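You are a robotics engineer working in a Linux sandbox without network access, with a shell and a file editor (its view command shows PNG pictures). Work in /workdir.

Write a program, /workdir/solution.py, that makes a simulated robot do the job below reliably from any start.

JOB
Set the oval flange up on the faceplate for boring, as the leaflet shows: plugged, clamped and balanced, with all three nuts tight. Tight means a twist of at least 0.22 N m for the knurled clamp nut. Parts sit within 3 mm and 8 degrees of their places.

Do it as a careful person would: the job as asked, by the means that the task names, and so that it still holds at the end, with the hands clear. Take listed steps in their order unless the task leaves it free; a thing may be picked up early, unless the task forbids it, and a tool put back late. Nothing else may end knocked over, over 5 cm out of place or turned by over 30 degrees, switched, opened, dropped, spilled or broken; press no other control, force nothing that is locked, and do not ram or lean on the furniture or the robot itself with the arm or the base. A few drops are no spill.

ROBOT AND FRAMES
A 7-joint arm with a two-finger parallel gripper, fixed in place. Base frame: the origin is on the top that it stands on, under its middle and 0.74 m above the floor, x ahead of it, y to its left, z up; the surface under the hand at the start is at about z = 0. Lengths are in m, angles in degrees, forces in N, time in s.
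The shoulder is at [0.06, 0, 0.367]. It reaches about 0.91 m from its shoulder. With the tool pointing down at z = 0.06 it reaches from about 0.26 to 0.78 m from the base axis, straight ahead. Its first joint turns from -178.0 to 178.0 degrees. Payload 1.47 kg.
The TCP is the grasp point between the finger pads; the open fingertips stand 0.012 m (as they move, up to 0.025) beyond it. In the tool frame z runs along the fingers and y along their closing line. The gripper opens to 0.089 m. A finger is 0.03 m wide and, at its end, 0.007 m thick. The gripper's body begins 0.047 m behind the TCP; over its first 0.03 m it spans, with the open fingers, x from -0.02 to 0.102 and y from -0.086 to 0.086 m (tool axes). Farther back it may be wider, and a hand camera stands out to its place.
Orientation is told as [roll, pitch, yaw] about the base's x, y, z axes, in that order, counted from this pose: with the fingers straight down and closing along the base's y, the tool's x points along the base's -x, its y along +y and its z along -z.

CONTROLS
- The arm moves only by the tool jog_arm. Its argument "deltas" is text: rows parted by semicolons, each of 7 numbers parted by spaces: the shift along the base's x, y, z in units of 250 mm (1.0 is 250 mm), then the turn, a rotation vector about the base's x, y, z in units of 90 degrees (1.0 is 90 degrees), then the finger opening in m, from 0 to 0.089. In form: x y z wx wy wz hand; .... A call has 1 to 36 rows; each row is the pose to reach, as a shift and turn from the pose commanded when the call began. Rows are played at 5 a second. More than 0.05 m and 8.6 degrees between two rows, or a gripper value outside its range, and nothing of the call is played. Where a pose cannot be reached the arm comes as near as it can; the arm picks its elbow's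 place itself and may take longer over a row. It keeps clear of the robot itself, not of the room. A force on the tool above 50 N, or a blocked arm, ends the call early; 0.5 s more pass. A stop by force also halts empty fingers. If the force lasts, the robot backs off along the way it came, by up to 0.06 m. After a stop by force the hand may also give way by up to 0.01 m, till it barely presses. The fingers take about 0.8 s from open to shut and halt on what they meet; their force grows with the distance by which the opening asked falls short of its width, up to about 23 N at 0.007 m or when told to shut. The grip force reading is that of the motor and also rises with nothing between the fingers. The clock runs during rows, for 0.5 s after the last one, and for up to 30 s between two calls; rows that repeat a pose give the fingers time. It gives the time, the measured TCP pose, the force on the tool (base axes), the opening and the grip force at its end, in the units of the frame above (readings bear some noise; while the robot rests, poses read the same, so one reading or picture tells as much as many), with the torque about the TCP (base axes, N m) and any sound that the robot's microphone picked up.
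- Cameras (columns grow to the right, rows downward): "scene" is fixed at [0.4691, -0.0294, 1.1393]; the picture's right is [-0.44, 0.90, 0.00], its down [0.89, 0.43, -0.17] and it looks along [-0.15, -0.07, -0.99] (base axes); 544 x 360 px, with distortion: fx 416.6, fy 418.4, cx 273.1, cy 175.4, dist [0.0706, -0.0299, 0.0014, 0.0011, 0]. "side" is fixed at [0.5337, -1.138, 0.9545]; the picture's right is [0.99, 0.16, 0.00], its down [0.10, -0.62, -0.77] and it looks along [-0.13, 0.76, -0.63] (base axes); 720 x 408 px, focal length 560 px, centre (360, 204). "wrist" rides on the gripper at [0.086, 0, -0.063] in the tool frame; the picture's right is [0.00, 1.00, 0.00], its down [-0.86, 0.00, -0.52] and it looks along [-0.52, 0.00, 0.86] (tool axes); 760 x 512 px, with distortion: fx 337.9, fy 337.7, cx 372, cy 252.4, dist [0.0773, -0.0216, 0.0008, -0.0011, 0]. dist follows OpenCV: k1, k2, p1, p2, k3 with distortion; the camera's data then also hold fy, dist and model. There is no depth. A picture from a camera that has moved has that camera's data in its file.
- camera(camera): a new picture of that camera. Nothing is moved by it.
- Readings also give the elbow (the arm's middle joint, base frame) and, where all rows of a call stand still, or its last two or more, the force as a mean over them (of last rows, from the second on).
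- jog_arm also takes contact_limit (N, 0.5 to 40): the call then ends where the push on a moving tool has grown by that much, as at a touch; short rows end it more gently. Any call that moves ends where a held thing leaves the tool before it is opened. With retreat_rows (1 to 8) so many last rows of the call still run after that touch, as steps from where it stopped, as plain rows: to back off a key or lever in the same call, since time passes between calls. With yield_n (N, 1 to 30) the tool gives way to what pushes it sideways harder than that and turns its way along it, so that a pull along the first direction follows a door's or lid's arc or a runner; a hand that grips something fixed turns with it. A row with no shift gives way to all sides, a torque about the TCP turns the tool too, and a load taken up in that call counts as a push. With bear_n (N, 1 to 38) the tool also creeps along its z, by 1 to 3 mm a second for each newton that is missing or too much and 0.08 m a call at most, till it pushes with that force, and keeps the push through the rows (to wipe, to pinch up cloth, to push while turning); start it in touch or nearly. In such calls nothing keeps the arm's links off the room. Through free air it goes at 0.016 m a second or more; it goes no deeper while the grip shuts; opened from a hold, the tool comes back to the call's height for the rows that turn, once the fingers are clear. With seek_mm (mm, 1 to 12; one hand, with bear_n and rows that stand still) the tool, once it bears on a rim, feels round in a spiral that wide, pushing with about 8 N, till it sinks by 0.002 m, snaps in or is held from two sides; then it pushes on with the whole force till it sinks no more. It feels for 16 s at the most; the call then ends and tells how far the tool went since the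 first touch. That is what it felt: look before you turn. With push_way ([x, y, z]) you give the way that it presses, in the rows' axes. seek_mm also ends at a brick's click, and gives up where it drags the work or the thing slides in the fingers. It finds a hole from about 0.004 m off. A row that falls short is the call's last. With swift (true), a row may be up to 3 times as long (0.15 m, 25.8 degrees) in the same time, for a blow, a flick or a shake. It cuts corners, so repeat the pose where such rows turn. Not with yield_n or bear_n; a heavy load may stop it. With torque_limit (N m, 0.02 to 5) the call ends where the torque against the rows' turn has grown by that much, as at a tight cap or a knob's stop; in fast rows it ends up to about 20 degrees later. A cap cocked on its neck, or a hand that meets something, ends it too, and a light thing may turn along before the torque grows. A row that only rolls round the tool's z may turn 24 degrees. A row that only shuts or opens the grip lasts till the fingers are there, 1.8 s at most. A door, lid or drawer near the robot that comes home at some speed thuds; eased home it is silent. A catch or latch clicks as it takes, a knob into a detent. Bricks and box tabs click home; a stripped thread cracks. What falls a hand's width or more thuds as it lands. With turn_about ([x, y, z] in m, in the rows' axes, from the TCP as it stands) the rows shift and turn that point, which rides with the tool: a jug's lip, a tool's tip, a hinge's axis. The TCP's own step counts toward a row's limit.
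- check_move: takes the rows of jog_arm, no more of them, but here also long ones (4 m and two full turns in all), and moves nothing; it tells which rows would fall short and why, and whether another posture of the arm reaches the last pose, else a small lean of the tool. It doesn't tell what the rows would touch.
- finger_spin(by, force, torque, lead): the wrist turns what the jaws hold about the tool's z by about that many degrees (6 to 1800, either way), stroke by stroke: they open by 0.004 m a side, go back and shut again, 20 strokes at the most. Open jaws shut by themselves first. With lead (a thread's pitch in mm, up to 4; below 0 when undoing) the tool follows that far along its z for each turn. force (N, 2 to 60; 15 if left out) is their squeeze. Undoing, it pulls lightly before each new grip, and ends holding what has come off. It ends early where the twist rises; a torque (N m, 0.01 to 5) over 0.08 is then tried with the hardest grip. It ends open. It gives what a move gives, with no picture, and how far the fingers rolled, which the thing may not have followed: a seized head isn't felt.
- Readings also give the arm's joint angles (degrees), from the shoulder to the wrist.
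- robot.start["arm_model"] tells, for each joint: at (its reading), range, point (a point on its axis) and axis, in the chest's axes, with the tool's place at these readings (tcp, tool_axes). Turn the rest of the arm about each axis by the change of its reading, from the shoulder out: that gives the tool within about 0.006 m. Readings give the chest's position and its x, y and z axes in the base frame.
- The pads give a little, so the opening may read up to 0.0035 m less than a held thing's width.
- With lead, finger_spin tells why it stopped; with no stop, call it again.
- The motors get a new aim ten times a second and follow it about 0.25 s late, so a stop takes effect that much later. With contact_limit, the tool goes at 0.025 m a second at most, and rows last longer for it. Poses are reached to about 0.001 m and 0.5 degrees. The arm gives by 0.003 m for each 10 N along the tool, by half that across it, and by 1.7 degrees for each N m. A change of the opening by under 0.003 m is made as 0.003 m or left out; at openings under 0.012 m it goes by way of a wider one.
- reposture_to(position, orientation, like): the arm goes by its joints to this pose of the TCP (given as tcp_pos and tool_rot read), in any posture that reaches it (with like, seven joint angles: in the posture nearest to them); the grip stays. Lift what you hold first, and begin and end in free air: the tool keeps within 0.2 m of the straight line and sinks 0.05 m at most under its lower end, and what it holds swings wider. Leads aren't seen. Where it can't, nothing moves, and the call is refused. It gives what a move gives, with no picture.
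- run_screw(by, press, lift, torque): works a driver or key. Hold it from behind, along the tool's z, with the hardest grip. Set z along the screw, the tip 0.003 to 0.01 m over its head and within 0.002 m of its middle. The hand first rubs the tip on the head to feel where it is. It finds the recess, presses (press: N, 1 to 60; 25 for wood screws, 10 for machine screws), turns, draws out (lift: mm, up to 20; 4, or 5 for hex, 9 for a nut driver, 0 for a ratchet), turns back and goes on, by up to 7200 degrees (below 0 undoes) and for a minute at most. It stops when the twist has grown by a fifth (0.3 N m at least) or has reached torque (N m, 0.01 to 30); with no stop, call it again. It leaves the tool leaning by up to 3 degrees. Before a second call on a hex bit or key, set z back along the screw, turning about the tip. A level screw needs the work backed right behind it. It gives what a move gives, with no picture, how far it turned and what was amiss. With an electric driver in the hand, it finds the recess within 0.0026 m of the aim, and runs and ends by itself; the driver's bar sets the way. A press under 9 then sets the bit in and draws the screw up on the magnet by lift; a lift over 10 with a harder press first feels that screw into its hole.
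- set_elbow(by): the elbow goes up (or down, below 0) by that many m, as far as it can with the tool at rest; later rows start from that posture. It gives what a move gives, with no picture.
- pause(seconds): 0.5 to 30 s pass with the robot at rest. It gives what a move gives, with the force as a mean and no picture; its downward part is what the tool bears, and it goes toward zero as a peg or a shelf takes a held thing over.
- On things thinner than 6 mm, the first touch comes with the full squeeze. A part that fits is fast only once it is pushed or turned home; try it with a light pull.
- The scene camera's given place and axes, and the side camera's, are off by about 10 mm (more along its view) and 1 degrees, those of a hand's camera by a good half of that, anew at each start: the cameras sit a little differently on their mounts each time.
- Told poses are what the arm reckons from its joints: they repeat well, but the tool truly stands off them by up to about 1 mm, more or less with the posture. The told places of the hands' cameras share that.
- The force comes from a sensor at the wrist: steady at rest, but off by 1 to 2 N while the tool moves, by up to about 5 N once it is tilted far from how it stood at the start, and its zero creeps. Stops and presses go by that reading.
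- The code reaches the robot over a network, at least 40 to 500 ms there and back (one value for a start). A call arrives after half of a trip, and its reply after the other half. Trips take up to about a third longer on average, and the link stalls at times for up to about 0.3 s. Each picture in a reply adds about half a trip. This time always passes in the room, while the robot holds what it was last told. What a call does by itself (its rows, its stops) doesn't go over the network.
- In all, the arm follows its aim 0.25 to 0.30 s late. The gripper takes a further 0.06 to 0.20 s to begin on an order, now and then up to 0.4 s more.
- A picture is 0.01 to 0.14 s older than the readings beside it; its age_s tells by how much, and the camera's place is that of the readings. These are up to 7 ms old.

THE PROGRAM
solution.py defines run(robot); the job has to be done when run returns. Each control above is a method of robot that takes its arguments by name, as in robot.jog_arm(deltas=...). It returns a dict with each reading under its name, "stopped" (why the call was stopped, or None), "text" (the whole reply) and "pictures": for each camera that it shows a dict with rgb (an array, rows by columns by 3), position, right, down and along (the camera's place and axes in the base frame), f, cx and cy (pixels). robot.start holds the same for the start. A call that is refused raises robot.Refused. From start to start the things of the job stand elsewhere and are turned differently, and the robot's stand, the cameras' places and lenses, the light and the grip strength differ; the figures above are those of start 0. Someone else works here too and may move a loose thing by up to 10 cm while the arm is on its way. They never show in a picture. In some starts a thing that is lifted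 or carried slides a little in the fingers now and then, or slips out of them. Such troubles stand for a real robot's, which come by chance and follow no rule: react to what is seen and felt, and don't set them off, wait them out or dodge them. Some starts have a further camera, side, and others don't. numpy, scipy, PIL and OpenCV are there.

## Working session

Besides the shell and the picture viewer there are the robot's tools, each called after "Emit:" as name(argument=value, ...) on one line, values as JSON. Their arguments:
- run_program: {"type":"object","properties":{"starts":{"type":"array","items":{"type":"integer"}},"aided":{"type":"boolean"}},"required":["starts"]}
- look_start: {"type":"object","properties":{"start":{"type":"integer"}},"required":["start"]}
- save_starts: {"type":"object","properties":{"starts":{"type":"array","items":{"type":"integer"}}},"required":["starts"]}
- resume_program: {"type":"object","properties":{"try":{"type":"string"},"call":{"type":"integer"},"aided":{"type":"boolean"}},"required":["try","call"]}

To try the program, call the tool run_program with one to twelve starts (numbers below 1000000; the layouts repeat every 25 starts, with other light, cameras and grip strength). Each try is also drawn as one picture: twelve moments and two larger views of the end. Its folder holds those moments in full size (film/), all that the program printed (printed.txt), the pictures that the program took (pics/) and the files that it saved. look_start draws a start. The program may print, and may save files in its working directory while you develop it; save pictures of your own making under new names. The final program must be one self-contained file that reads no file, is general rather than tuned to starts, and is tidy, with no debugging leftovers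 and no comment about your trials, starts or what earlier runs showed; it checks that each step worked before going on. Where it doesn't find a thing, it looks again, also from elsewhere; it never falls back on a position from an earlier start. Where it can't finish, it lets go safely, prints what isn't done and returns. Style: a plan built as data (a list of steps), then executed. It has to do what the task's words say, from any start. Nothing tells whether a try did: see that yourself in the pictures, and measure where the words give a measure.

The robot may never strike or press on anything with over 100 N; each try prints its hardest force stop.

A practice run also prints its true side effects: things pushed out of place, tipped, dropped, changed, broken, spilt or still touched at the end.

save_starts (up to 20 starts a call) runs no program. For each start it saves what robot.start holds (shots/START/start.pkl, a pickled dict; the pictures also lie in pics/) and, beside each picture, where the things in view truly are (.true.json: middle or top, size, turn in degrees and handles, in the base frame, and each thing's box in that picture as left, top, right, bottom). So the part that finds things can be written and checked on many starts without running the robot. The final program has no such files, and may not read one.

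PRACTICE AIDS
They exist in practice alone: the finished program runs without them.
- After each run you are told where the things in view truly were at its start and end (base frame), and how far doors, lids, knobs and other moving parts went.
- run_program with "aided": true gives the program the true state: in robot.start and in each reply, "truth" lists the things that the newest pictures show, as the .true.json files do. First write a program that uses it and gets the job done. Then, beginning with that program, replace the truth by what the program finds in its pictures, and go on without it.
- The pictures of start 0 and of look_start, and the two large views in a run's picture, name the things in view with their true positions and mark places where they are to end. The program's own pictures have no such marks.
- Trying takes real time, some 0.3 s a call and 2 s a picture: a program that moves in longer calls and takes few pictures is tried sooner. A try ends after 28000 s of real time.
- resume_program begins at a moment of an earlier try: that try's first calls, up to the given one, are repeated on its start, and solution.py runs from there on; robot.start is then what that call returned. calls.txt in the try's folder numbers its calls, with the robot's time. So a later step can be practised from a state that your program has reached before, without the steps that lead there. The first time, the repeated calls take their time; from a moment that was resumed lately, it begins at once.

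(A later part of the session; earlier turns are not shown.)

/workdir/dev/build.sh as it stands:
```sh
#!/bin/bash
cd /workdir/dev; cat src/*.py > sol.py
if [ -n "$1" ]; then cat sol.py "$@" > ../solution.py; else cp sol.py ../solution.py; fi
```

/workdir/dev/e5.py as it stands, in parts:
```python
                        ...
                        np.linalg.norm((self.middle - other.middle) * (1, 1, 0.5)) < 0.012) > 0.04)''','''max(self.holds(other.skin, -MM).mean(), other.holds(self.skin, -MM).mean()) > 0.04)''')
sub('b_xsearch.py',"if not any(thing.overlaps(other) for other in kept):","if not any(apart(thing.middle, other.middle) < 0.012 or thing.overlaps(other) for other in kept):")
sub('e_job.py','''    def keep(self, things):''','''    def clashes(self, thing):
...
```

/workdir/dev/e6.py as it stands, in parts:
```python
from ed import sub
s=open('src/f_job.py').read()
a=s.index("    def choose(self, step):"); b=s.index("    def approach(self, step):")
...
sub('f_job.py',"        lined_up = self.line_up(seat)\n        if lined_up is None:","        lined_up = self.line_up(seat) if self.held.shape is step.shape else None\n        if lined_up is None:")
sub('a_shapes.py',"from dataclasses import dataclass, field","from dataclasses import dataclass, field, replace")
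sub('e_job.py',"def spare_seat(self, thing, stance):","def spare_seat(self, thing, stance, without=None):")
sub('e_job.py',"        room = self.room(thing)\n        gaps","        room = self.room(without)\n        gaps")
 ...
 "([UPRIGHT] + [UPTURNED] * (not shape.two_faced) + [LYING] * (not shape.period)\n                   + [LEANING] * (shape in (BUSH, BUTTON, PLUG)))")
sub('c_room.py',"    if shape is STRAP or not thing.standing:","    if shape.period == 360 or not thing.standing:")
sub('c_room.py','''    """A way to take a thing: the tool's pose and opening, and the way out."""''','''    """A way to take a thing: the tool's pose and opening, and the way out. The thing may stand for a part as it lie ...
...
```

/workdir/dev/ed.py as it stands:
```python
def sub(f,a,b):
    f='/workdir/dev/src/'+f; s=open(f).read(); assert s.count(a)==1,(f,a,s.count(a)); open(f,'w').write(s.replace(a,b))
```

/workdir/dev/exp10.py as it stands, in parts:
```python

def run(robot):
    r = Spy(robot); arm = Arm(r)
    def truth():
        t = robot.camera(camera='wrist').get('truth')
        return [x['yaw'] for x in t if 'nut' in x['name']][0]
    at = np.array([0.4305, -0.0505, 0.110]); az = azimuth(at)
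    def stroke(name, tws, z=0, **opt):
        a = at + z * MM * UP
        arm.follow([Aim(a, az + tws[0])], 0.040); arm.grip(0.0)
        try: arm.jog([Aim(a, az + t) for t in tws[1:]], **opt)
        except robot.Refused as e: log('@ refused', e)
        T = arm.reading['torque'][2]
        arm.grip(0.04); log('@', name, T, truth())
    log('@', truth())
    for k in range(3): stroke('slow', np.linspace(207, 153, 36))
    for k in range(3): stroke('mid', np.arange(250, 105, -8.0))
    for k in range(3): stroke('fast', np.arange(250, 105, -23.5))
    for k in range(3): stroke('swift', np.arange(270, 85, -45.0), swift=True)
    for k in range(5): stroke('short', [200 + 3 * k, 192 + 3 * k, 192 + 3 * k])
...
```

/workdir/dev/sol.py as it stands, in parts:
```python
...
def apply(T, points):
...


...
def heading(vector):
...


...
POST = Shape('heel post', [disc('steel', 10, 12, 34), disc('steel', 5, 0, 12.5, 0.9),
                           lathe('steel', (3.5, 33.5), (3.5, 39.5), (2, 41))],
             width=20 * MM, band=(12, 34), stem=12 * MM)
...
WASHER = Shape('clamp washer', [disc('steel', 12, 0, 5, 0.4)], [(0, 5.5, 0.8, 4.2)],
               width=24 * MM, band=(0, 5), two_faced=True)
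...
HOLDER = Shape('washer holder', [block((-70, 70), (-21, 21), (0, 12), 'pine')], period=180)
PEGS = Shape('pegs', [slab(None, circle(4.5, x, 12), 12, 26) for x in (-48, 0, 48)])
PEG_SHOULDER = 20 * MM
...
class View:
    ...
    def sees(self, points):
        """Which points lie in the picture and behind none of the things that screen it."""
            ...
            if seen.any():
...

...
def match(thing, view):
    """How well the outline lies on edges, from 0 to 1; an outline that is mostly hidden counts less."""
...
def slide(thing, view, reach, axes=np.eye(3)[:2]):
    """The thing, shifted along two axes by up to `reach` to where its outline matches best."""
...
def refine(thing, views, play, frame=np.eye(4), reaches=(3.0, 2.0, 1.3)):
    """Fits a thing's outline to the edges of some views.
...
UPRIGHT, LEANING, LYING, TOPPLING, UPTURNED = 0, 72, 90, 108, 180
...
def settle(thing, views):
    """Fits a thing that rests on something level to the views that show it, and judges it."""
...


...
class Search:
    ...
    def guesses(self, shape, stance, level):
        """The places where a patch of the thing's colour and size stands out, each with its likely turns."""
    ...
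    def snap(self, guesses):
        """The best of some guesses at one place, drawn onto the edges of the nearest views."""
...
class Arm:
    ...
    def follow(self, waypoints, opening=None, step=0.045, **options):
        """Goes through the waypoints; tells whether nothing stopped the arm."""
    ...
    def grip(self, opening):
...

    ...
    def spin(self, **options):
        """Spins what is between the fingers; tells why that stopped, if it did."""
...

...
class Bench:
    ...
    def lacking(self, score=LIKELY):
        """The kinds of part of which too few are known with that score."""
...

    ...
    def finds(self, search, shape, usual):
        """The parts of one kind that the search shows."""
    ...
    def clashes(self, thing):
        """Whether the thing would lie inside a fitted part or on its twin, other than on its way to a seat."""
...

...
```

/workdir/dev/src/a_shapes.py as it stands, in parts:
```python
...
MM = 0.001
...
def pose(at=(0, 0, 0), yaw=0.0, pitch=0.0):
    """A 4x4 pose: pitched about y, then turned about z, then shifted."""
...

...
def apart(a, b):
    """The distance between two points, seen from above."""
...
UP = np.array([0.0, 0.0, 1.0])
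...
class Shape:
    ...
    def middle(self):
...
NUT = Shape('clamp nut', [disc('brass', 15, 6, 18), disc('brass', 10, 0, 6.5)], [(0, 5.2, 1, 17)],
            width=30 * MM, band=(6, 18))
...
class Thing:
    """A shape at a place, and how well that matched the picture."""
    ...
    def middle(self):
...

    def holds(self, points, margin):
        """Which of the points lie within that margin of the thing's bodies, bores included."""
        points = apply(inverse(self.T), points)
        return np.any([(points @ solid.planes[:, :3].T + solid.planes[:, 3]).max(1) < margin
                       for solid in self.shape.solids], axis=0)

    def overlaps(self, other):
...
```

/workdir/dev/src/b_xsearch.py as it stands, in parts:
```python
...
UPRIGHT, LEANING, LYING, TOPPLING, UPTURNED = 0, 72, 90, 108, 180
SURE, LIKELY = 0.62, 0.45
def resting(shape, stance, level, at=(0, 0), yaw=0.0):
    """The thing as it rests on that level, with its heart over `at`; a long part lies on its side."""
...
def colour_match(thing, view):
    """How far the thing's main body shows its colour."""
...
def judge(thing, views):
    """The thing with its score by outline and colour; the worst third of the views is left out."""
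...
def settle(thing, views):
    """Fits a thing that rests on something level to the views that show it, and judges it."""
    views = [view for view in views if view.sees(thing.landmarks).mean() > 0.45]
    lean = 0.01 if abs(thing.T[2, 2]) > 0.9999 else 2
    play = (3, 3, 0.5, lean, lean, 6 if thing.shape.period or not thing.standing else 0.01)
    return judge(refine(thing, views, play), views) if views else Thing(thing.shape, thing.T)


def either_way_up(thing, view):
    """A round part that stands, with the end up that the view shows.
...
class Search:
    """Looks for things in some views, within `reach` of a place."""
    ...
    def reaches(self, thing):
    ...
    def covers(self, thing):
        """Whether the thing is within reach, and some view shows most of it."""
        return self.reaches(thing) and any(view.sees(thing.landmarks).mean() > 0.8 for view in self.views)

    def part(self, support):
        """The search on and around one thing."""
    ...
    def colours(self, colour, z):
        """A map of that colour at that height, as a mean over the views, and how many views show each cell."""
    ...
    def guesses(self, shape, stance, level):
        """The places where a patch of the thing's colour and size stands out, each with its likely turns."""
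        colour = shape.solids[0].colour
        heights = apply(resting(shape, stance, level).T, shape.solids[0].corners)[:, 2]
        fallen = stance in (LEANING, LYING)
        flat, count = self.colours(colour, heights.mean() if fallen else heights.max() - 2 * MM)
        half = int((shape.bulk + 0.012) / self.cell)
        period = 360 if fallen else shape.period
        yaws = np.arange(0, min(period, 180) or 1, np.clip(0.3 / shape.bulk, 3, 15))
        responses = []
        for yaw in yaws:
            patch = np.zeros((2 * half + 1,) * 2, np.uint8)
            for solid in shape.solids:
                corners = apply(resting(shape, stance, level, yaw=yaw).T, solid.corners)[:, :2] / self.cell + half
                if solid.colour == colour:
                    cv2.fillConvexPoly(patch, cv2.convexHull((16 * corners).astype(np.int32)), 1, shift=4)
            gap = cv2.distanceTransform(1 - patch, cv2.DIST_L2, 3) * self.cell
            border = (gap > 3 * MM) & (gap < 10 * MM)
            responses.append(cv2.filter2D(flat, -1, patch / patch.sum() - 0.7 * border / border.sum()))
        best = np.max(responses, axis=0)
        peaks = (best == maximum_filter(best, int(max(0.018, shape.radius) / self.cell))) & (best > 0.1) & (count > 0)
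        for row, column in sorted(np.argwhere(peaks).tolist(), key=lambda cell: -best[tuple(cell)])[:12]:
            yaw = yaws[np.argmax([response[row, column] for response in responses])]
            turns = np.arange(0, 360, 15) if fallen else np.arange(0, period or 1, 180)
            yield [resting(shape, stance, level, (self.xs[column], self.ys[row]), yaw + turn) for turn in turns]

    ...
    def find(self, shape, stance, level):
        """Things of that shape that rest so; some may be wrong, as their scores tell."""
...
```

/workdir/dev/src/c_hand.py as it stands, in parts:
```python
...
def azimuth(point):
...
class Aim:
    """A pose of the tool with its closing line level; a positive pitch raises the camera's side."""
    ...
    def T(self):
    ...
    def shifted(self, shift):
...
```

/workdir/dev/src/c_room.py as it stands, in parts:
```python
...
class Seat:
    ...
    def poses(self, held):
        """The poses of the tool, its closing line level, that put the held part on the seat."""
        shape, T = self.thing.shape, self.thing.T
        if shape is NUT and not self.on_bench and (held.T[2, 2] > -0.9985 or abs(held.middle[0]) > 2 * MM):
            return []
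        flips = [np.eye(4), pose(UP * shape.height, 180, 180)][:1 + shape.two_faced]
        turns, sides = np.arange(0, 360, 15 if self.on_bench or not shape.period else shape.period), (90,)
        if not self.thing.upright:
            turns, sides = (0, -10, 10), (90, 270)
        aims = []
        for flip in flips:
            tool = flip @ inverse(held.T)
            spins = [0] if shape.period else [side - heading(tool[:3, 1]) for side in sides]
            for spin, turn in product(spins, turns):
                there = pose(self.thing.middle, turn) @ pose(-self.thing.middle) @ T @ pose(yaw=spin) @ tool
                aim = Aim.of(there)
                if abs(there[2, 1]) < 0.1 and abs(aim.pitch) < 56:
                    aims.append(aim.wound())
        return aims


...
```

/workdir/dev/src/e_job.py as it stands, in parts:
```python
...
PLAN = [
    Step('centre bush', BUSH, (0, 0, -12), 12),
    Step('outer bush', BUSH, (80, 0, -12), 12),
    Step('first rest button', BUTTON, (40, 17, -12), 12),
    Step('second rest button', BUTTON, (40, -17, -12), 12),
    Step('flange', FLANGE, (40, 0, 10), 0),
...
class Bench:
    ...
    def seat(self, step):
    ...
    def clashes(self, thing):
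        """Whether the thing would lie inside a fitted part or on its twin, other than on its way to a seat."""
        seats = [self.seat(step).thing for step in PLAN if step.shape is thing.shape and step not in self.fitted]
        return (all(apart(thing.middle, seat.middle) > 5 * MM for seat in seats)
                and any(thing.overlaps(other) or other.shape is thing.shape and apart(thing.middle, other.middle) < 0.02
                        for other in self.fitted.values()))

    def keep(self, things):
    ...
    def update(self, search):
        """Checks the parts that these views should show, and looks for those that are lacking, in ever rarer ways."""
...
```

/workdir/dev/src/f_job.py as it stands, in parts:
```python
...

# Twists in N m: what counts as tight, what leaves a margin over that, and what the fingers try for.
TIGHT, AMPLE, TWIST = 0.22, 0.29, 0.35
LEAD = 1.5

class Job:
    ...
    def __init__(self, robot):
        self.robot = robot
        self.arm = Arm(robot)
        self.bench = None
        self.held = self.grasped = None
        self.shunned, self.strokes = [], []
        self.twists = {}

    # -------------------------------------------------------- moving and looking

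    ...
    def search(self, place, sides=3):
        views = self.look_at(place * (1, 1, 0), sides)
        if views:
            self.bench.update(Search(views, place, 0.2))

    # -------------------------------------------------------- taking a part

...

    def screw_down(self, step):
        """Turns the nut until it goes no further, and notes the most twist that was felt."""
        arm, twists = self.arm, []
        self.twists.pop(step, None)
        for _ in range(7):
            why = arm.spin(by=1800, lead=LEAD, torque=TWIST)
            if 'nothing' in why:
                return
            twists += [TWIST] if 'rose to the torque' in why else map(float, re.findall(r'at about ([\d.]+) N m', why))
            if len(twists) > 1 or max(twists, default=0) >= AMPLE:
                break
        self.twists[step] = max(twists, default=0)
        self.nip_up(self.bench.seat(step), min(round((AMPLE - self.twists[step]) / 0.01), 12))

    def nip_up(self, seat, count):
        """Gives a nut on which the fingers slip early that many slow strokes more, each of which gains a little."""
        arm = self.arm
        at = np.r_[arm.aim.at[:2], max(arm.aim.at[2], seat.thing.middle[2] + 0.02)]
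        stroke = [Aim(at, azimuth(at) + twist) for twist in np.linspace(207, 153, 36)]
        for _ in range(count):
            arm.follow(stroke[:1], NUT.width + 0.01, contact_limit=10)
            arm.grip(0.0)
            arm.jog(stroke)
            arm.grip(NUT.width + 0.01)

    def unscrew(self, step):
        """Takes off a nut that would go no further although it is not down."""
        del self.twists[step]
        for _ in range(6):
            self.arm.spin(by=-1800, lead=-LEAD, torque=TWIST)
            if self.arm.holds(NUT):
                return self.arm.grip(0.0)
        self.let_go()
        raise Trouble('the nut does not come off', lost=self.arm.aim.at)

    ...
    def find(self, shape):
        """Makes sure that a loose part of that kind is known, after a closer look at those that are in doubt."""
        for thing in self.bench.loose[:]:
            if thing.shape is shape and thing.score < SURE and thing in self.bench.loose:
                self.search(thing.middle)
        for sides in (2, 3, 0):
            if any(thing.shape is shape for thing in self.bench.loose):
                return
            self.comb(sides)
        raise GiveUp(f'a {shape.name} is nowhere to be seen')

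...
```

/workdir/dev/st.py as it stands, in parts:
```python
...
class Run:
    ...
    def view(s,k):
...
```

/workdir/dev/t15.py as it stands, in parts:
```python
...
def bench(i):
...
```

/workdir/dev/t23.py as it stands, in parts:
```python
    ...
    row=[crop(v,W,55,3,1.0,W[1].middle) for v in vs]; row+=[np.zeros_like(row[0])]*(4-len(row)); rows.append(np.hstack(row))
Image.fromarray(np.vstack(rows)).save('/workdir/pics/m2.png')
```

```bash
cd /workdir/dev; cat ../runs/033_start24/log.txt | head; head -12 ../runs/028_start24/log.txt | cut -c1-200; sed -n 268,273p ../runs/021_start24/calls.txt | cut -c1-200; ls ../runs/033_start24/pics | head; head -5 ../runs/033_start24/calls.txt | cut -c1-200; tail -3 ../runs/033_start24/calls.txt | cut -c1-200
```

```text
  # 1 jog 6  t818 [430.5 -50.5 109.9] F [-0.2 -0.2 -0.2] w40.1 q 26 12 -31 148 15 22 69 Tz0.01 joints allow a turn about the tool's z of: [140.0, -260.0]
  # 2 jog 2  t820 [430.3 -50.5 109.8] F [-1.0 -0.1 0.1] w29.5 q 26 12 -31 148 15 22 69 Tz0.03 mean force: [-0.59, -0.18, 0.0] | joints allow a turn about the tool's z of: [140.0, -260.0]
  # 3 jog 36  t828 [430.5 -50.7 109.7] F [-3.5 -0.9 0.7] w29.5 q 19 11 -25 148 12 22 35 Tz-0.14 joints allow a turn about the tool's z of: [180.0, -220.0]
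@ undo -0.14 -138.00
  # 4 jog 36  t836 [430.6 -50.7 109.7] F [-0.6 -0.4 0.3] w29.5 q 13 10 -19 149 9 22 1 Tz-0.11 joints allow a turn about the tool's z of: [210.0, -190.0]
@ undo -0.11 -132.00
  # 5 jog 36  t844 [430.8 -50.4 109.8] F [-0.1 -0.1 -0.4] w30.0 q 7 10 -13 149 6 22 -32 Tz-0.02 joints allow a turn about the tool's z of: [250.0, -150.0]
@ undo -0.020 -99.00
  # 6 jog 2  t846 [430.8 -50.4 109.7] F [-0.1 -0.2 -0.3] w39.6 q 7 10 -13 149 6 22 -33 Tz0.01 mean force: [-0.15, -0.17, -0.27] | joints allow a turn about the tool's z of: [250.0, -150.0]
  # 7 jog 15  t849 [431.0 -50.5 110.1] F [0.0 -0.2 -0.3] w39.6 q 22 11 -28 148 14 22 69 Tz0.00 joints allow a turn about the tool's z of: [140.0, -260.0]
  # 8 jog 2  t851 [430.3 -50.5 109.9] F [-2.3 -0.2 -0.3] w29.5 q 22 11 -28 149 14 22 69 Tz-0.02 mean force: [-1.56, -0.19, 0.11] | joints allow a turn about the tool's z of: [140.0, -260.0]
  # 9 jog 36  t859 [430.3 -50.5 110.1] F [-2.6 -2.1 0.6] w29.5 q 16 10 -22 149 11 22 36 Tz-0.01 joints allow a turn about the tool's z of: [180.0, -220.0]
268 746.4 s finger_spin
269 784.2 s finger_spin
270 816.2 s finger_spin
271 817.3 s jog_arm
272 820.5 s jog_arm
273 820.7 s camera
316_wrist.json
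316_wrist.png
1 1.7 s jog_arm
2 5.1 s reposture_to
3 12.3 s jog_arm
4 12.5 s camera
5 15.0 s jog_arm
269 784.2 s finger_spin
270 816.2 s finger_spin
271 816.3 s camera
```

View /workdir/runs/033_start24/film.png

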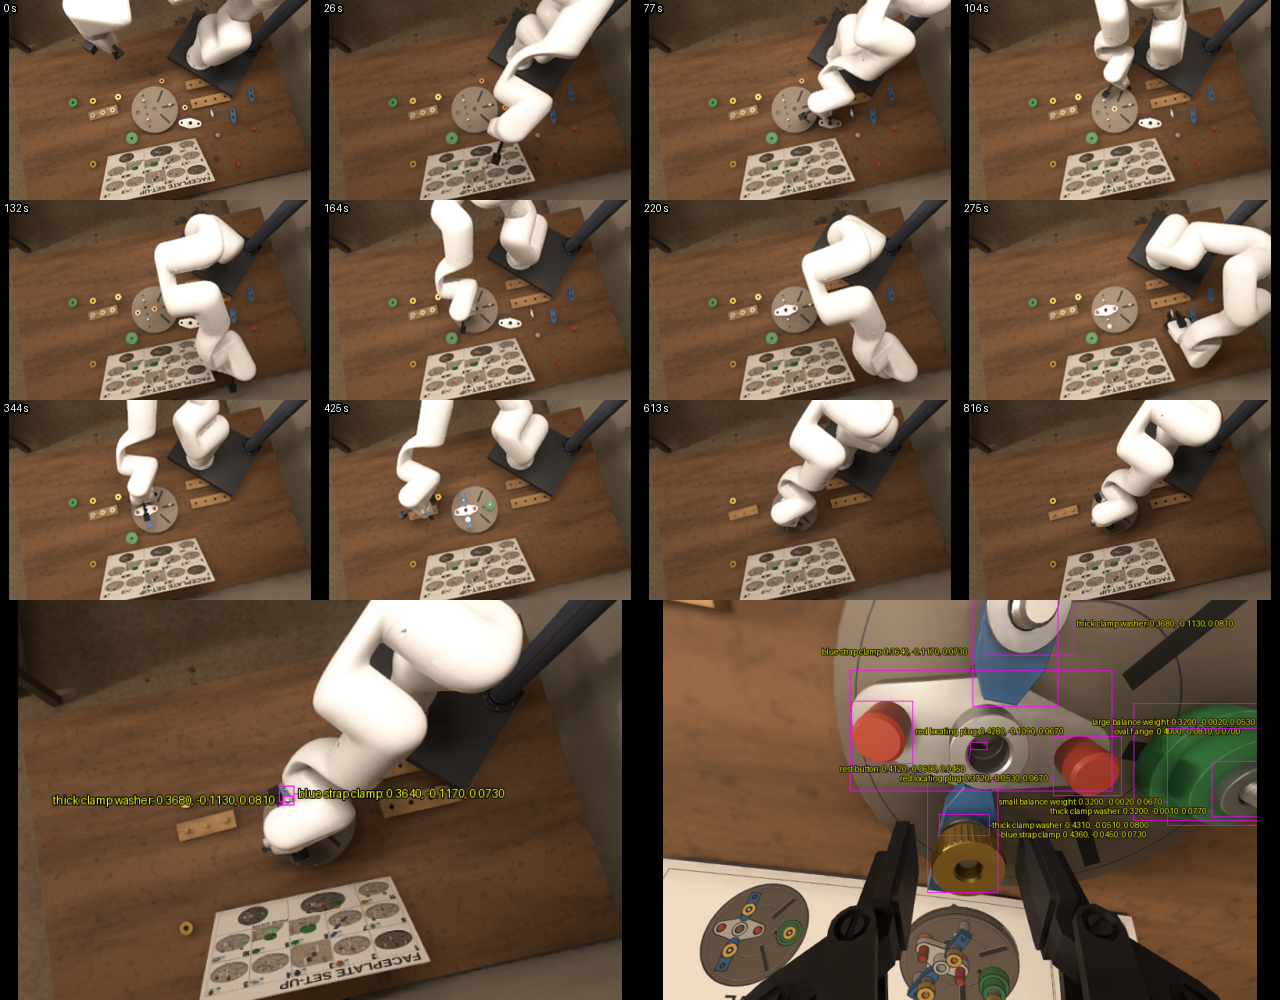

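```bash
cd /workdir/dev; python - <<'E'
s=open('exp10.py').read()
s=s.replace("""        return [x['yaw'] for x in t if 'nut' in x['name']][0]""","""        n = [x['yaw'] for x in t or [] if 'nut' in x['name'] and x['centre'][2] > 0.05]
        return n or [x['name'][-6:] for x in t or []][:0] or len(t or [])""")
open('exp10.py','w').write(s)
E
./build.sh dbg.py exp10.py
```

```text
(no output)
```

Emit:
resume_program(try="021_start24", call=270, aided=true)

```text
start 24: the program ran to its end; ended at 1012 s after 116 calls; force stops 0; side effects: none; picture: runs/034_start24/film.png
truly, at the start (base frame, m): oval flange middle [0.335, 0.124, 0.014], turned -61.0 degrees; locating bush middle [0.233, -0.1, 0.011], turned 170.0 degrees; rest button middle [0.219, -0.176, 0.011], turned -8.0 degrees; red locating plug middle [0.378, 0.399, 0.021], turned -25.0 degrees; heel post middle [0.316, 0.26, 0.021], turned -110.0 degrees; blue strap clamp middle [0.195, 0.281, 0.005], turned 126.0 degrees; locating bush middle [0.285, 0.064, 0.011], turned -60.0 degrees; rest button middle [0.41, 0.309, 0.011], turned 40.0 degrees; red locating plug middle [0.199, 0.384, 0.021], turned 118.0 degrees; heel post middle [0.237, 0.19, 0.01], turned 135.0 degrees; blue strap clamp middle [0.059, 0.304, 0.005], turned 126.0 degrees; large balance weight middle [0.543, -0.074, 0.007], turned 71.0 degrees; small balance weight middle [0.552, -0.407, 0.007], turned 28.0 degrees; thick clamp washer middle [0.48, -0.223, 0.023], turned -43.0 degrees; thick clamp washer middle [0.515, -0.256, 0.023], turned -43.0 degrees; thick clamp washer middle [0.55, -0.289, 0.023], turned -43.0 degrees
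truly, at the end (base frame, m): oval flange middle [0.4, -0.081, 0.07], turned -45.0 degrees; locating bush middle [0.428, -0.109, 0.045], turned 165.0 degrees; red locating plug middle [0.429, -0.109, 0.067], turned -155.0 degrees; heel post middle [0.452, -0.029, 0.055], turned -116.0 degrees; blue strap clamp middle [0.436, -0.045, 0.073], turned -46.0 degrees; red locating plug middle [0.372, -0.052, 0.067], turned 17.0 degrees; heel post middle [0.347, -0.133, 0.055], turned 115.0 degrees; blue strap clamp middle [0.364, -0.117, 0.073], turned 135.0 degrees; large balance weight middle [0.32, -0.002, 0.053], turned 66.0 degrees; small balance weight middle [0.32, -0.002, 0.067], turned 22.0 degrees; thick clamp washer middle [0.368, -0.113, 0.081], turned 32.0 degrees; thick clamp washer middle [0.32, -0.001, 0.077], turned -43.0 degrees; thick clamp washer middle [0.431, -0.051, 0.08], turned 27.0 degrees; knurled clamp nut middle [0.431, -0.05, 0.092], turned -149.0 degrees; knurled clamp nut middle [0.733, -0.16, 0.009], turned -58.0 degrees; knurled clamp nut middle [0.494, -0.33, 0.009], turned 123.0 degrees
```

```bash
cd /workdir/dev; grep "^@" ../runs/034_start24/log.txt | tr '\n' ';'
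```

```text
@ [-142.0];@ slow 0.22 [-143.0];@ slow 0.22 [-144.0];@ slow 0.20 [-145.0];@ mid 0.19 [-145.0];@ mid 0.14 [-146.0];@ mid 0.18 [-146.0];@ fast 0.12 [-147.0];@ fast 0.060 [-147.0];@ fast 0.100 [-148.0];@ refused row 1 steps farther than a row can; nothing moved;@ swift 0.000 [-148.0];@ refused row 1 steps farther than a row can; nothing moved;@ swift 0.010 [-148.0];@ refused row 1 steps farther than a row can; nothing moved;@ swift 0.010 [-148.0];@ short 0.20 [-148.0];@ short 0.14 [-148.0];@ short 0.14 [-148.0];@ short 0.080 [-148.0];@ short 0.13 [-148.0];@ high 0.100 [-148.0];@ high 0.15 [-149.0];@ fast 0.12 [-149.0];@ fast 0.080 [-149.0];
```

```bash
cd /workdir/dev; cp -r src src_032; python - <<'E'
from ed import sub
sub('b_xsearch.py', '''    views = [view for view in views if view.sees(thing.landmarks).mean() > 0.45]
    lean = 0.01 if abs(thing.T[2, 2]) > 0.9999 else 2
    play = (3, 3, 0.5, lean, lean, 6 if thing.shape.period or not thing.standing else 0.01)
    return judge(refine(thing, views, play), views) if views else Thing(thing.shape, thing.T)
''', '''    views = [view for view in views if view.sees(thing.landmarks).mean() > 0.45]
    if not thing.standing:
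        thing = max(map(thing.turned, (0, -4, 4, -8, 8)), key=lambda guess: sum(match(guess, view) for view in views))
    lean = 0.01 if abs(thing.T[2, 2]) > 0.9999 else 2
    play = (3, 3, 0.5, lean, lean, 6 if thing.shape.period or not thing.standing else 0.01)
    return judge(refine(thing, views, play), views) if views else Thing(thing.shape, thing.T)
''')
sub('a_shapes.py', '''    def holds(self, points, margin):
''', '''    def turned(self, yaw):
        return Thing(self.shape, pose(self.middle, yaw) @ pose(-self.middle) @ self.T)

    def holds(self, points, margin):
''')
sub('c_room.py', '''                there = pose(self.thing.middle, turn) @ pose(-self.thing.middle) @ T @ pose(yaw=spin) @ tool
''', '''                there = self.thing.turned(turn).T @ pose(yaw=spin) @ tool
''')
sub('c_room.py', '''        shape, T = self.thing.shape, self.thing.T
        if shape is NUT and not''', '''        shape = self.thing.shape
        if shape is NUT and not''')
sub('b_xsearch.py', '''        """Whether the thing is within reach, and some view shows most of it."""
        return self.reaches(thing) and any(view.sees(thing.landmarks).mean() > 0.8 for view in self.views)
''', '''        """Whether the search is aimed at the thing, or has it within reach with some view that shows most of it."""
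        return (apart(thing.middle, self.near) < 0.01
                or self.reaches(thing) and any(view.sees(thing.landmarks).mean() > 0.8 for view in self.views))
''')
sub('e_job.py', '''        """Whether the thing would lie inside a fitted part or on its twin, other than on its way to a seat."""
        seats = [self.seat(step).thing for step in PLAN if step.shape is thing.shape and step not in self.fitted]
        return (all(apart(thing.middle, seat.middle) > 5 * MM for seat in seats)
                and any(thing.overlaps(other) or other.shape is thing.shape and apart(thing.middle, other.middle) < 0.02
                        for other in self.fitted.values()))
''', '''        """Whether the thing would lie inside something fixed or on its fitted twin, other than on its way to a seat."""
        seats = [self.seat(step).thing for step in PLAN if step.shape is thing.shape and step not in self.fitted]
        others = self.fixed if abs(thing.T[2, 2]) < 0.5 else self.fitted.values()
        return (all(apart(thing.middle, seat.middle) > 5 * MM for seat in seats)
                and any(thing.overlaps(other) or other.shape is thing.shape and apart(thing.middle, other.middle) < 0.02
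                        for other in others))
''')
sub('f_job.py', '''        self.twists = {}

''', '''        self.studied = np.zeros(3)
        self.twists = {}

''')
sub('f_job.py', '''        if views:
            self.bench.update(Search(views, place, 0.2))
''', '''        if views:
            self.studied = place
            self.bench.update(Search(views, place, 0.2))
''')
sub('f_job.py', '''        """Makes sure that a loose part of that kind is known, after a closer look at those that are in doubt."""
        for thing in self.bench.loose[:]:
            if thing.shape is shape and thing.score < SURE and thing in self.bench.loose:
                self.search(thing.middle)
''', '''        """Makes sure that a loose part of that kind is known, after a closer look at those fallen or in doubt."""
        for thing in self.bench.loose[:]:
            doubtful = (thing.score < SURE or not thing.upright) and apart(thing.middle, self.studied) > 0.03
            if thing.shape is shape and doubtful and thing in self.bench.loose:
                self.search(thing.middle)
''')
sub('f_job.py', '''# Twists in N m: what counts as tight, what leaves a margin over that, and what the fingers try for.
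TIGHT, AMPLE, TWIST = 0.22, 0.29, 0.35
''', '''# Twists in N m: what counts as tight, and what the fingers try for; and the lead of the studs in mm.
TIGHT, TWIST = 0.22, 0.35
''')
s=open('src/f_job.py').read()
a=s.index('    def screw_down'); b=s.index('    def unscrew')
s=s[:a]+'''    def screw_down(self, step):
        """Turns the nut until it goes no further, and notes the twist that was felt."""
        arm, twist = self.arm, 0
        lowest = self.bench.seat(step).thing.middle[2] + 0.022
        self.twists.pop(step, None)
        for _ in range(7):
            why = arm.spin(by=1800, lead=LEAD, torque=TWIST)
            if 'nothing' in why:
                return
            arm.follow([arm.aim.shifted(UP * max(0, lowest - arm.aim.at[2]))])
            slip = re.search(r'at about ([\\d.]+) N m', why)
            if slip or 'rose to the torque' in why:
                twist = float(slip[1]) if slip else TWIST
                break
        self.twists[step] = twist
        self.nip_up(min(round((TWIST - twist) / 0.02), 7))

    def nip_up(self, count):
        """Gives a nut on which the fingers slip early that many slow strokes more, each of which gains a little."""
        arm = self.arm
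        stroke = [Aim(arm.aim.at, azimuth(arm.aim.at) + twist) for twist in np.linspace(260, 100, 108)]
        for _ in range(count):
            arm.follow(stroke[:1], NUT.width + 0.01, contact_limit=10)
            arm.grip(0.0)
            arm.follow(stroke)
            arm.grip(NUT.width + 0.01)

'''+s[b:]
open('src/f_job.py','w').write(s)
E
cat src/c_hand.py | sed -n 1,140p; awk 'length>120{print FILENAME": "FNR}' src/*.py
```

```text
# ---------------------------------------------------------------- the hand and its room

SHOULDER = np.array([0.06, 0.0, 0.367])
UPPER_ARM, FOREARM, FOREARM_DROOP = 0.298, 0.351, 12.75
FLIP = np.diag([-1.0, 1.0, -1.0, 1.0])
CAMERA_AT = np.array([0.086, 0.0, -0.063])
WIDEST = 0.089
RELEASE = 0.006
BOX_MARGINS = np.array([0, 0, 0, 0, 1, 1, 3, 3, 5]) * MM


def azimuth(point):
    return heading(point - SHOULDER)


@dataclass(frozen=True, eq=False)
class Aim:
    """A pose of the tool with its closing line level; a positive pitch raises the camera's side."""
    at: np.ndarray
    yaw: float
    pitch: float = 0.0

    @staticmethod
    def of(T, near=0.0):
        """The aim nearest to a 4x4 tool pose, with its yaw counted near that one."""
        return Aim(T[:3, 3].copy(), near + wrap(heading(T[:3, 1]) - 90 - near), heading((-T[2, 2], T[2, 0])))

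    @cached_property
    def T(self):
        return pose(self.at, self.yaw, self.pitch) @ FLIP

    @cached_property
    def wrist(self):
        """The middle of the arm's wrist, which is set off from the tool's axis towards the shoulder."""
        axis = self.T[:3, 2]
        back = self.at - 0.247 * axis
        side = SHOULDER + 0.25 * UP - back
        side -= (side @ axis) * axis
        return back + 0.076 * side / np.linalg.norm(side)

    @cached_property
    def stretch(self):
        return np.linalg.norm(self.wrist - SHOULDER)

    @cached_property
    def slack(self):
        """How many degrees the tool could lean further outward before the wrist risks flipping over."""
        out, axis, reach = towards(azimuth(self.wrist)), self.T[:3, 2], self.wrist - SHOULDER
        cosine = (FOREARM ** 2 + self.stretch ** 2 - UPPER_ARM ** 2) / (2 * FOREARM * self.stretch)
        forearm = heading((reach @ out, reach[2])) - np.degrees(np.arccos(min(cosine, 1))) - FOREARM_DROOP
        aside = abs(out[0] * axis[1] - out[1] * axis[0])
        return wrap(forearm - heading((axis @ out, axis[2]))) + 25 - min(50 * aside, 30)

    @property
    def in_reach(self):
        return 0.15 < self.stretch < 0.644 and apart(self.wrist, SHOULDER) > 0.12 and self.slack > 0

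    @property
    def cost(self):
        """A cost that grows with the lean, and towards the limits of the reach and of the wrist's turn."""
        spare = min(self.twist, 360 - self.twist) - abs(self.pitch * np.sin(np.radians(self.twist)))
        if not self.in_reach or spare < 15:
            return np.inf
        return (3 * np.exp((self.stretch - 0.644) / 0.015) + 3 * np.exp((0.15 - self.stretch) / 0.04)
                + 6 * np.exp(-spare / 25) + 3 * np.exp(-self.slack / 10) + (self.pitch / 35) ** 2)

    def shifted(self, shift):
        return Aim(self.at + shift, self.yaw, self.pitch)

    def backed(self, distance):
        return self.shifted(-distance * self.T[:3, 2])

    def turn_from(self, other):
        return np.hypot(self.yaw - other.yaw, self.pitch - other.pitch)

    def among(self, others, within=0.03):
        return any(self.turn_from(other) < 20 and apart(self.at, other.at) < within for other in others)

    @property
    def twist(self):
        """The yaw against the way from the shoulder, 0 to 360; the wrist's end stops are at both ends."""
        return (self.yaw - azimuth(self.at)) % 360

    def wound(self):
        """The same pose, with the yaw counted as the wrist has to turn."""
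        return Aim(self.at, azimuth(self.at) + self.twist, self.pitch)


def overhead(turn, reach, z, yaw, pitch=0.0):
    """An aim by its turn about the shoulder and its reach from there."""
    return Aim(SHOULDER * (1, 1, 0) + reach * towards(turn) + z * UP, yaw, pitch)


def spaced(waypoints, step, turn):
    """Poses along the waypoints after the first, at most so far and so many degrees apart."""
    aims = []
    for a, b in zip(waypoints, waypoints[1:]):
        count = int(np.ceil(max(np.linalg.norm(b.at - a.at) / step, b.turn_from(a) / turn) - 1e-6))
        aims += [Aim(a.at + (b.at - a.at) * s, a.yaw + (b.yaw - a.yaw) * s, a.pitch + (b.pitch - a.pitch) * s)
                 for s in np.linspace(0, 1, count + 1)[1:]]
    return aims


def tip_reach(opening):
    """How far the fingertips stand beyond the TCP; they swing on links of 55 mm."""
    return np.sqrt(0.055 ** 2 - (opening / 2 - 0.009) ** 2) - 0.030


@cache
def hand_boxes(opening):
    """The hand as boxes in the tool frame, by their two corners; the fingers' boxes come first."""
    inner, tip = opening / 2 / MM, tip_reach(opening) / MM
    boxes = []
    for half_width, thickness, low, high in ((15, 7, tip - 17, tip), (15, 12.5, tip - 42, tip - 17),
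                                             (17, 24, tip - 62, tip - 41)):
        boxes += [((-half_width, inner, low), (half_width, inner + thickness, high)),
                  ((-half_width, -inner - thickness, low), (half_width, -inner, high))]
    span = max(inner + 42, 62)
    boxes += [((-20, -span, -100), (20, span, -47)), ((20, -25, -140), (105, 25, -72)),
              ((-45, -55, -300), (45, 55, -77))]
    return np.array(boxes) * MM


def finger_shape(opening):
    """The fingers, their links and the gripper's body, a little swollen, as they screen the hand camera."""
    inner, tip = opening / 2 / MM, tip_reach(opening) / MM
    solids = [block(*box.T) for box in hand_boxes(opening)[[0, 1, 2, 3, 6]] / MM + [[-1, -0.5, 0], [1, 0.5, 1.5]]]
    link = [(inner, tip - 42), (inner + 14, tip - 42), (0.5 * inner + 40, -47), (5, -47)]
    solids += [Solid([(x, side * y, z) for x in (-18, 18) for y, z in link]) for side in (1, -1)]
    return Shape('fingers', solids)


def gaze(target, distance, yaw, pitch):
    """The pose from which the hand camera has the target in view above the fingers, at that distance."""
    axes = Aim(np.zeros(3), yaw, pitch).T[:3, :3]
    return Aim(target - axes @ (CAMERA_AT + distance * np.array([-0.42, 0, 0.907])), yaw, pitch).wound()
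```

```bash
cd /workdir/dev; ./build.sh dbg.py wrap.py; cat > v1.py <<'E'
from st import *
R=Run('032_start507')
sh=lambda t:'%s%.0f%s'%(t.shape.name.split()[-1][:3],t.score*100,'' if t.upright else '*')
for ks,at in (((44,45,46),(.3424,-.3497,0)),((47,48,49),(.3436,-.349,0)),((95,96),(.5762,-.3857,0)),((121,122,123),(.3712,-.2513,0)),((146,147,148),(.719,-.2618,.024))):
    b=R.bench(ks[0]); b.update(Search([R.view(k) for k in ks],np.array(at),.2))
    print(ks,' '.join(sh(t) for t in b.loose),[s.name for s in b.lacking()])
E
python v1.py; cat t13.py | head -40; (python t13.py 25 26 27 28 29 30 > o1.txt 2>&1 &  python t13.py 31 32 33 34 35 36 > o2.txt 2>&1; wait); cat o1.txt o2.txt | cut -c1-220
```

```text
(44, 45, 46) pos59* cla92 cla91 wei96 wei95 was83 was82 was80 nut91 nut88 nut88 []
(47, 48, 49) pos59* cla92 cla91 wei96 wei95 was83 was82 was80 nut90 nut88 nut88 []
(95, 96) cla90 cla86 wei95 wei95 was80 was78 was58 nut89 nut88 nut86 ['heel post']
(121, 122, 123) pos50* cla90 cla89 wei96 wei96 was80 was79 was51* nut90 nut90 nut85 []
(146, 147, 148) was60* nut92 nut91 nut90 []
from tr import *
import time,sys
for i in map(int,sys.argv[1:]):
    V=views(i); t0=time.time(); B=Bench(CAL[i][1],V); T=truth(i); C=B.loose
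    print(i,'t',round(time.time()-t0),[(f.shape.name[:4],round(f.score,2)) for f in B.furniture[5:] if f.score],len(C),len(B.bare),' | '.join(s.name.split()[-1][:4]+' '+' '.join('%d%s'%(100*c.score,'' if s is NUT or any(x is s and np.linalg.norm(t['centre']-c.middle)<.005 for x,t in T) else '?') for c in C if c.shape is s) for s in PARTS),
    'missed',[(s.name,t['centre'],[(c.middle.round(3),c.T[2,2].round(2)) for c in C if c.shape is s and apart(t['centre'],c.middle)<.05]) for s,t in T if not any(c.shape is s and apart(t['centre'],c.middle)<.004 for c in C)])
    pickle.dump((B.plate,[(t.shape.name,t.T) for t in B.furniture],[(t.shape.name,t.T,t.score) for t in B.loose],B.bare),open(f'bench{i%25}.pkl','wb'))
import resource; print('rss',resource.getrusage(0).ru_maxrss//1000)
25 t 16 [('tall', 0.82), ('low ', 0.78), ('wash', 0.7)] 19 794 bush 79 74 | butt 81 78 | flan 80 | plug 75 74 | post 69 68 | clam 90 90 | weig 96 | weig 94 | wash 86 85 84 | nut 91 90 90 missed []
26 t 13 [('low ', 0.88), ('tall', 0.84), ('wash', 0.8)] 19 761 bush 89 79 | butt 86 82 | flan 85 | plug 78 78 | post 78 75 | clam 91 91 | weig 96 | weig 95 | wash 87 87 83 | nut 93 89 88 missed []
27 t 12 [('tall', 0.86), ('wash', 0.73), ('low ', 0.63)] 19 740 bush 85 76 | butt 84 79 | flan 82 | plug 83 82 | post 69 68 | clam 93 91 | weig 97 | weig 96 | wash 87 87 83 | nut 93 90 88 missed []
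28 t 14 [('low ', 0.91), ('wash', 0.89), ('tall', 0.85)] 19 768 bush 85 85 | butt 84 80 | flan 83 | plug 78 75 | post 71 71 | clam 93 92 | weig 97 | weig 96 | wash 88 86 86 | nut 91 91 88 missed []
29 t 14 [('tall', 0.7), ('low ', 0.7), ('wash', 0.62)] 19 754 bush 71 70 | butt 78 69 | flan 77 | plug 77 75 | post 64 64 | clam 90 81 | weig 94 | weig 92 | wash 82 82 80 | nut 87 83 82 missed []
30 t 13 [('wash', 0.85), ('tall', 0.81)] 19 915 bush 85 78 | butt 85 67 | flan 85 | plug 85 81 | post 74 72 | clam 93 93 | weig 97 | weig 96 | wash 87 83 83 | nut 91 90 81 missed []
rss 468
31 t 16 [('tall', 0.84), ('low ', 0.8), ('wash', 0.73)] 19 801 bush 85 81 | butt 82 80 | flan 83 | plug 80 80 | post 78 75 | clam 89 84 | weig 96 | weig 96 | wash 87 86 86 | nut 93 92 92 missed []
32 t 24 [('low ', 0.9), ('tall', 0.88), ('wash', 0.78)] 19 868 bush 87 87 | butt 88 86 | flan 84 | plug 79 76 | post 72 70 | clam 93 92 | weig 96 | weig 96 | wash 86 85 84 | nut 94 93 88 missed []
33 t 14 [('tall', 0.84), ('wash', 0.84), ('low ', 0.78)] 19 881 bush 88 84 | butt 84 82 | flan 84 | plug 84 82 | post 79 75 | clam 94 91 | weig 97 | weig 96 | wash 89 88 87 | nut 93 92 82 missed []
34 t 15 [('low ', 0.9), ('tall', 0.82), ('wash', 0.77)] 19 777 bush 88 84 | butt 83 74 | flan 81 | plug 76 74 | post 79 73 | clam 93 92 | weig 97 | weig 96 | wash 88 87 83 | nut 93 90 90 missed []
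35 t 15 [('tall', 0.87), ('low ', 0.82), ('wash', 0.78)] 19 833 bush 80 78 | butt 87 83 | flan 81 | plug 82 81 | post 80 76 | clam 93 91 | weig 96 | weig 96 | wash 85 85 82 | nut 92 90 90 missed []
36 t 11 [('tall', 0.82), ('wash', 0.8), ('low ', 0.75)] 19 839 bush 87 77 | butt 83 82 | flan 77 | plug 82 80 | post 72 69 | clam 91 91 | weig 96 | weig 96 | wash 86 86 84 | nut 93 92 90 missed []
rss 482
```

```bash
cd /workdir/dev; cat > v1.py <<'E'
from st import *
R=Run('032_start507')
d=lambda t:(t.shape.name,(t.middle*1000).round(1),t.T[:3,2].round(2),round(t.score,2))
b=R.bench(146); V=[R.view(k) for k in (146,147,148)]; S=Search(V,np.array((.719,-.2618,.024)),.2)
w=[t for t in b.loose if t.shape is WASHER][0]
s=settle(S.snap([w]),V); print(d(s), b.clashes(s), b.clashes(w))
pegs=[t for t in b.furniture if t.shape is PEGS][0]; print(apply(pegs.T,[(x,0,.02) for x in (-.048,0,.048)]), pegs.holds(s.skin,-MM).mean(), pegs.holds(w.skin,-MM).mean())
print([d(t) for t in b.finds(S,WASHER,True)])
print([(t.shape.name,t.score) for t in b.furniture])
b=R.bench(121); V=[R.view(k) for k in (121,122,123)]; S=Search(V,np.array((.3712,-.2513,0)),.2)
for g in S.guesses(POST,LYING,0):
    if apart(g[0].middle,(.343,-.349))<.02:
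        s=S.snap(g); print(d(s),heading(s.T[:3,2]),[round(np.mean([match(s.turned(a),v) for v in V]),2) for a in range(-12,13,4)], d(settle(s,V)))
E
python v1.py
```

```text
('clamp washer', array([ 719. , -261.8,   24.1]), array([0.63, 0.78, 0.02]), 0.33) True True
[[ 0.71966622 -0.2616011   0.02030535]
 [ 0.71062838 -0.21445964  0.02030538]
 [ 0.70159055 -0.16731818  0.02030542]] 0.08095238095238096 0.07142857142857142
[]
[('faceplate', 0.0), ('studs', 0.0), ('robot stand', 0.0), ('leaflet', 0.20405842146223913), ('leaflet prop', 0.0), ('low rack', 0.8207477833661175), ('tall rack', 0.7305580251824162), ('washer holder', 0.6952607222346289), ('pegs', 0.0)]
('heel post', array([ 341.2, -347.9,   10. ]), array([-0.54, -0.84,  0.  ]), 0.52) -122.600155569312 [np.float64(0.28), np.float64(0.34), np.float64(0.43), np.float64(0.48), np.float64(0.41), np.float64(0.36), np.float64(0.35)] ('heel post', array([ 341.1, -347.9,   10. ]), array([-0.55, -0.83,  0.01]), 0.5)
```

```bash
cd /workdir/dev; python - <<'E'
from ed import sub
sub('b_xsearch.py', '''    if not thing.standing:
        thing = max(map(thing.turned, (0, -4, 4, -8, 8)), key=lambda guess: sum(match(guess, view) for view in views))
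''', '''    if not views:
        return Thing(thing.shape, thing.T)
    if not thing.standing:
        nearest = min(views, key=lambda view: np.linalg.norm(view.eye - thing.middle))
        guesses = [thing] + [slide(thing.turned(turn), nearest, 3 * MM) for turn in (-10, -5, 5, 10)]
        thing = max(guesses, key=lambda guess: sum(match(guess, view) for view in views))
''')
sub('b_xsearch.py', '''    return judge(refine(thing, views, play), views) if views else Thing(thing.shape, thing.T)
''', '''    return judge(refine(thing, views, play), views)
''')
E
./build.sh dbg.py wrap.py; cat > v1.py <<'E'
from st import *
R=Run('032_start507')
d=lambda t:(t.shape.name,(t.middle*1000).round(1),t.T[:3,2].round(2),round(t.score,2))
b=R.bench(146); V=[R.view(k) for k in (146,147,148)]; S=Search(V,np.array((.719,-.2618,.024)),.2)
H=[t for t in b.furniture if t.shape is HOLDER][0]
P=S.part(H)
flat,count=P.colours('steel',.023)
cv2.imwrite('/workdir/pics/m2.png',cv2.resize(np.uint8(np.hstack([flat*255,count*80])),None,fx=4,fy=4,interpolation=0))
print([d(g[0]) for g in P.guesses(WASHER,UPRIGHT,PEG_SHOULDER)])
print([d(t) for t in P.find(WASHER,UPRIGHT,PEG_SHOULDER)])
t=resting(WASHER,UPRIGHT,PEG_SHOULDER,(.7197,-.2616)); print(d(settle(t,V)),[(round(match(t,v),2),round(colour_match(t,v),2)) for v in V])
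b.update(S); print([d(t) for t in b.loose])
b=R.bench(121); V=[R.view(k) for k in (121,122,123)]; S=Search(V,np.array((.3712,-.2513,0)),.2)
print([d(t) for t in S.find(POST,LYING,0)])
E
python v1.py
```

```text
[]
[]
('clamp washer', array([ 719.1, -261.6,   22.3]), array([-0.,  0.,  1.]), 0.92) [(0.93, 0.99), (0.88, 0.98), (0.89, 0.99)]
[('clamp washer', array([ 719. , -259.7,   29.9]), array([-0.02,  0.77,  0.64]), 0.62), ('clamp nut', array([ 603.9, -115.5,    9.1]), array([ 0., -0.,  1.]), 0.92), ('clamp nut', array([ 537.5, -267.5,    9.2]), array([-0., -0.,  1.]), 0.91), ('clamp nut', array([ 440.4, -402.8,    9.5]), array([0., 0., 1.]), 0.9)]
[('heel post', array([ 343.2, -348.7,   10. ]), array([-0.45, -0.89, -0.01]), 0.68)]
```

View /workdir/pics/m2.png

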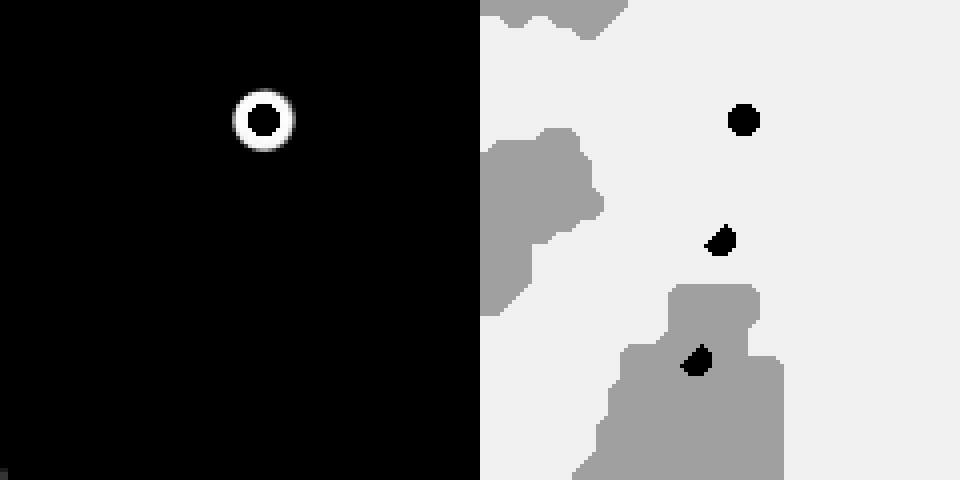

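```bash
cd /workdir/dev; python - <<'E'
from ed import sub
sub('b_xsearch.py', '''        peaks = (best == maximum_filter(best, int(max(0.018, shape.radius) / self.cell))) & (best > 0.1) & (count > 0)
''', '''        size = int(max(0.018, shape.radius) / self.cell)
        peaks = (best == maximum_filter(best, size)) & (best > 0.1) & (maximum_filter(count, size) > 0)
''')
E
./build.sh dbg.py wrap.py; cat > v1.py <<'E'
from st import *
R=Run('032_start507')
sh=lambda t:'%s%.0f%s'%(t.shape.name.split()[-1][:3],t.score*100,'' if t.upright else '*')
for ks,at in (((44,45,46),(.3424,-.3497,0)),((95,96),(.5762,-.3857,0)),((121,122,123),(.3712,-.2513,0)),((146,147,148),(.719,-.2618,.024)),((52,53),(.223,.194,0))):
    b=R.bench(ks[0]); 
    if ks[0]==52: b.loose=[t for t in b.loose if t.shape is not POST]
    b.update(Search([R.view(k) for k in ks],np.array(at),.2))
    print(ks,' '.join(sh(t) for t in b.loose),[s.name for s in b.lacking()],[(t.middle*1000).round() for t in b.loose if t.shape is POST])
E
python v1.py; (python t13.py 25 26 27 28 29 30 > o1.txt 2>&1 &  python t13.py 31 32 33 34 35 36 > o2.txt 2>&1; wait); cat o1.txt o2.txt | sed 's/\[(.*)\] 19/19/' | cut -c1-220
```

```text
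(44, 45, 46) pos60* cla92 cla91 wei96 wei95 was83 was82 was80 nut91 nut88 nut88 [] [array([ 343., -348.,   10.])]
(95, 96) cla90 cla86 wei95 wei95 was80 was80 was78 nut89 nut88 nut86 ['heel post'] []
(121, 122, 123) pos68* cla90 cla89 wei96 wei96 was80 was79 was71 nut90 nut90 nut85 [] [array([ 343., -349.,   10.])]
(146, 147, 148) was92 nut92 nut91 nut90 [] []
(52, 53) pos54 cla91 cla91 wei96 wei95 was83 was82 was80 nut90 nut88 nut88 [] [array([539., -44.,  66.])]
25 t 23 19 794 bush 79 74 | butt 81 78 | flan 80 | plug 75 74 | post 69 68 | clam 90 90 | weig 96 | weig 94 | wash 86 85 84 | nut 91 90 90 missed []
26 t 19 19 761 bush 89 79 | butt 86 82 | flan 85 | plug 78 78 | post 78 75 | clam 91 91 | weig 96 | weig 95 | wash 87 87 83 | nut 93 89 88 missed []
27 t 17 19 740 bush 85 76 | butt 84 79 | flan 82 | plug 83 82 | post 69 68 | clam 93 91 | weig 97 | weig 96 | wash 87 87 83 | nut 93 90 88 missed []
28 t 18 19 768 bush 85 85 | butt 84 80 | flan 83 | plug 78 75 | post 71 71 | clam 93 92 | weig 97 | weig 96 | wash 88 86 86 | nut 91 91 88 missed []
29 t 19 19 754 bush 71 70 | butt 78 69 | flan 77 | plug 77 75 | post 64 64 | clam 90 81 | weig 94 | weig 92 | wash 82 82 80 | nut 87 83 82 missed []
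30 t 18 19 915 bush 85 78 | butt 85 67 | flan 85 | plug 85 81 | post 74 72 | clam 93 93 | weig 97 | weig 96 | wash 87 83 83 | nut 91 90 81 missed []
rss 476
31 t 21 19 801 bush 85 81 | butt 82 80 | flan 83 | plug 80 80 | post 78 75 | clam 89 84 | weig 96 | weig 96 | wash 87 86 86 | nut 93 92 92 missed []
32 t 31 19 868 bush 87 87 | butt 88 86 | flan 84 | plug 79 76 | post 72 70 | clam 93 92 | weig 96 | weig 96 | wash 86 85 84 | nut 94 93 88 missed []
33 t 18 19 881 bush 88 84 | butt 84 82 | flan 84 | plug 84 82 | post 79 75 | clam 94 91 | weig 97 | weig 96 | wash 89 88 87 | nut 93 92 82 missed []
34 t 19 19 777 bush 88 84 | butt 83 74 | flan 81 | plug 76 74 | post 79 73 | clam 93 92 | weig 97 | weig 96 | wash 88 87 83 | nut 93 90 90 missed []
35 t 16 19 833 bush 80 78 | butt 87 83 | flan 81 | plug 82 81 | post 80 76 | clam 93 91 | weig 96 | weig 96 | wash 85 85 82 | nut 92 90 90 missed []
36 t 15 19 839 bush 87 77 | butt 83 82 | flan 77 | plug 82 80 | post 72 69 | clam 91 91 | weig 96 | weig 96 | wash 86 86 84 | nut 93 92 90 missed []
rss 483
```

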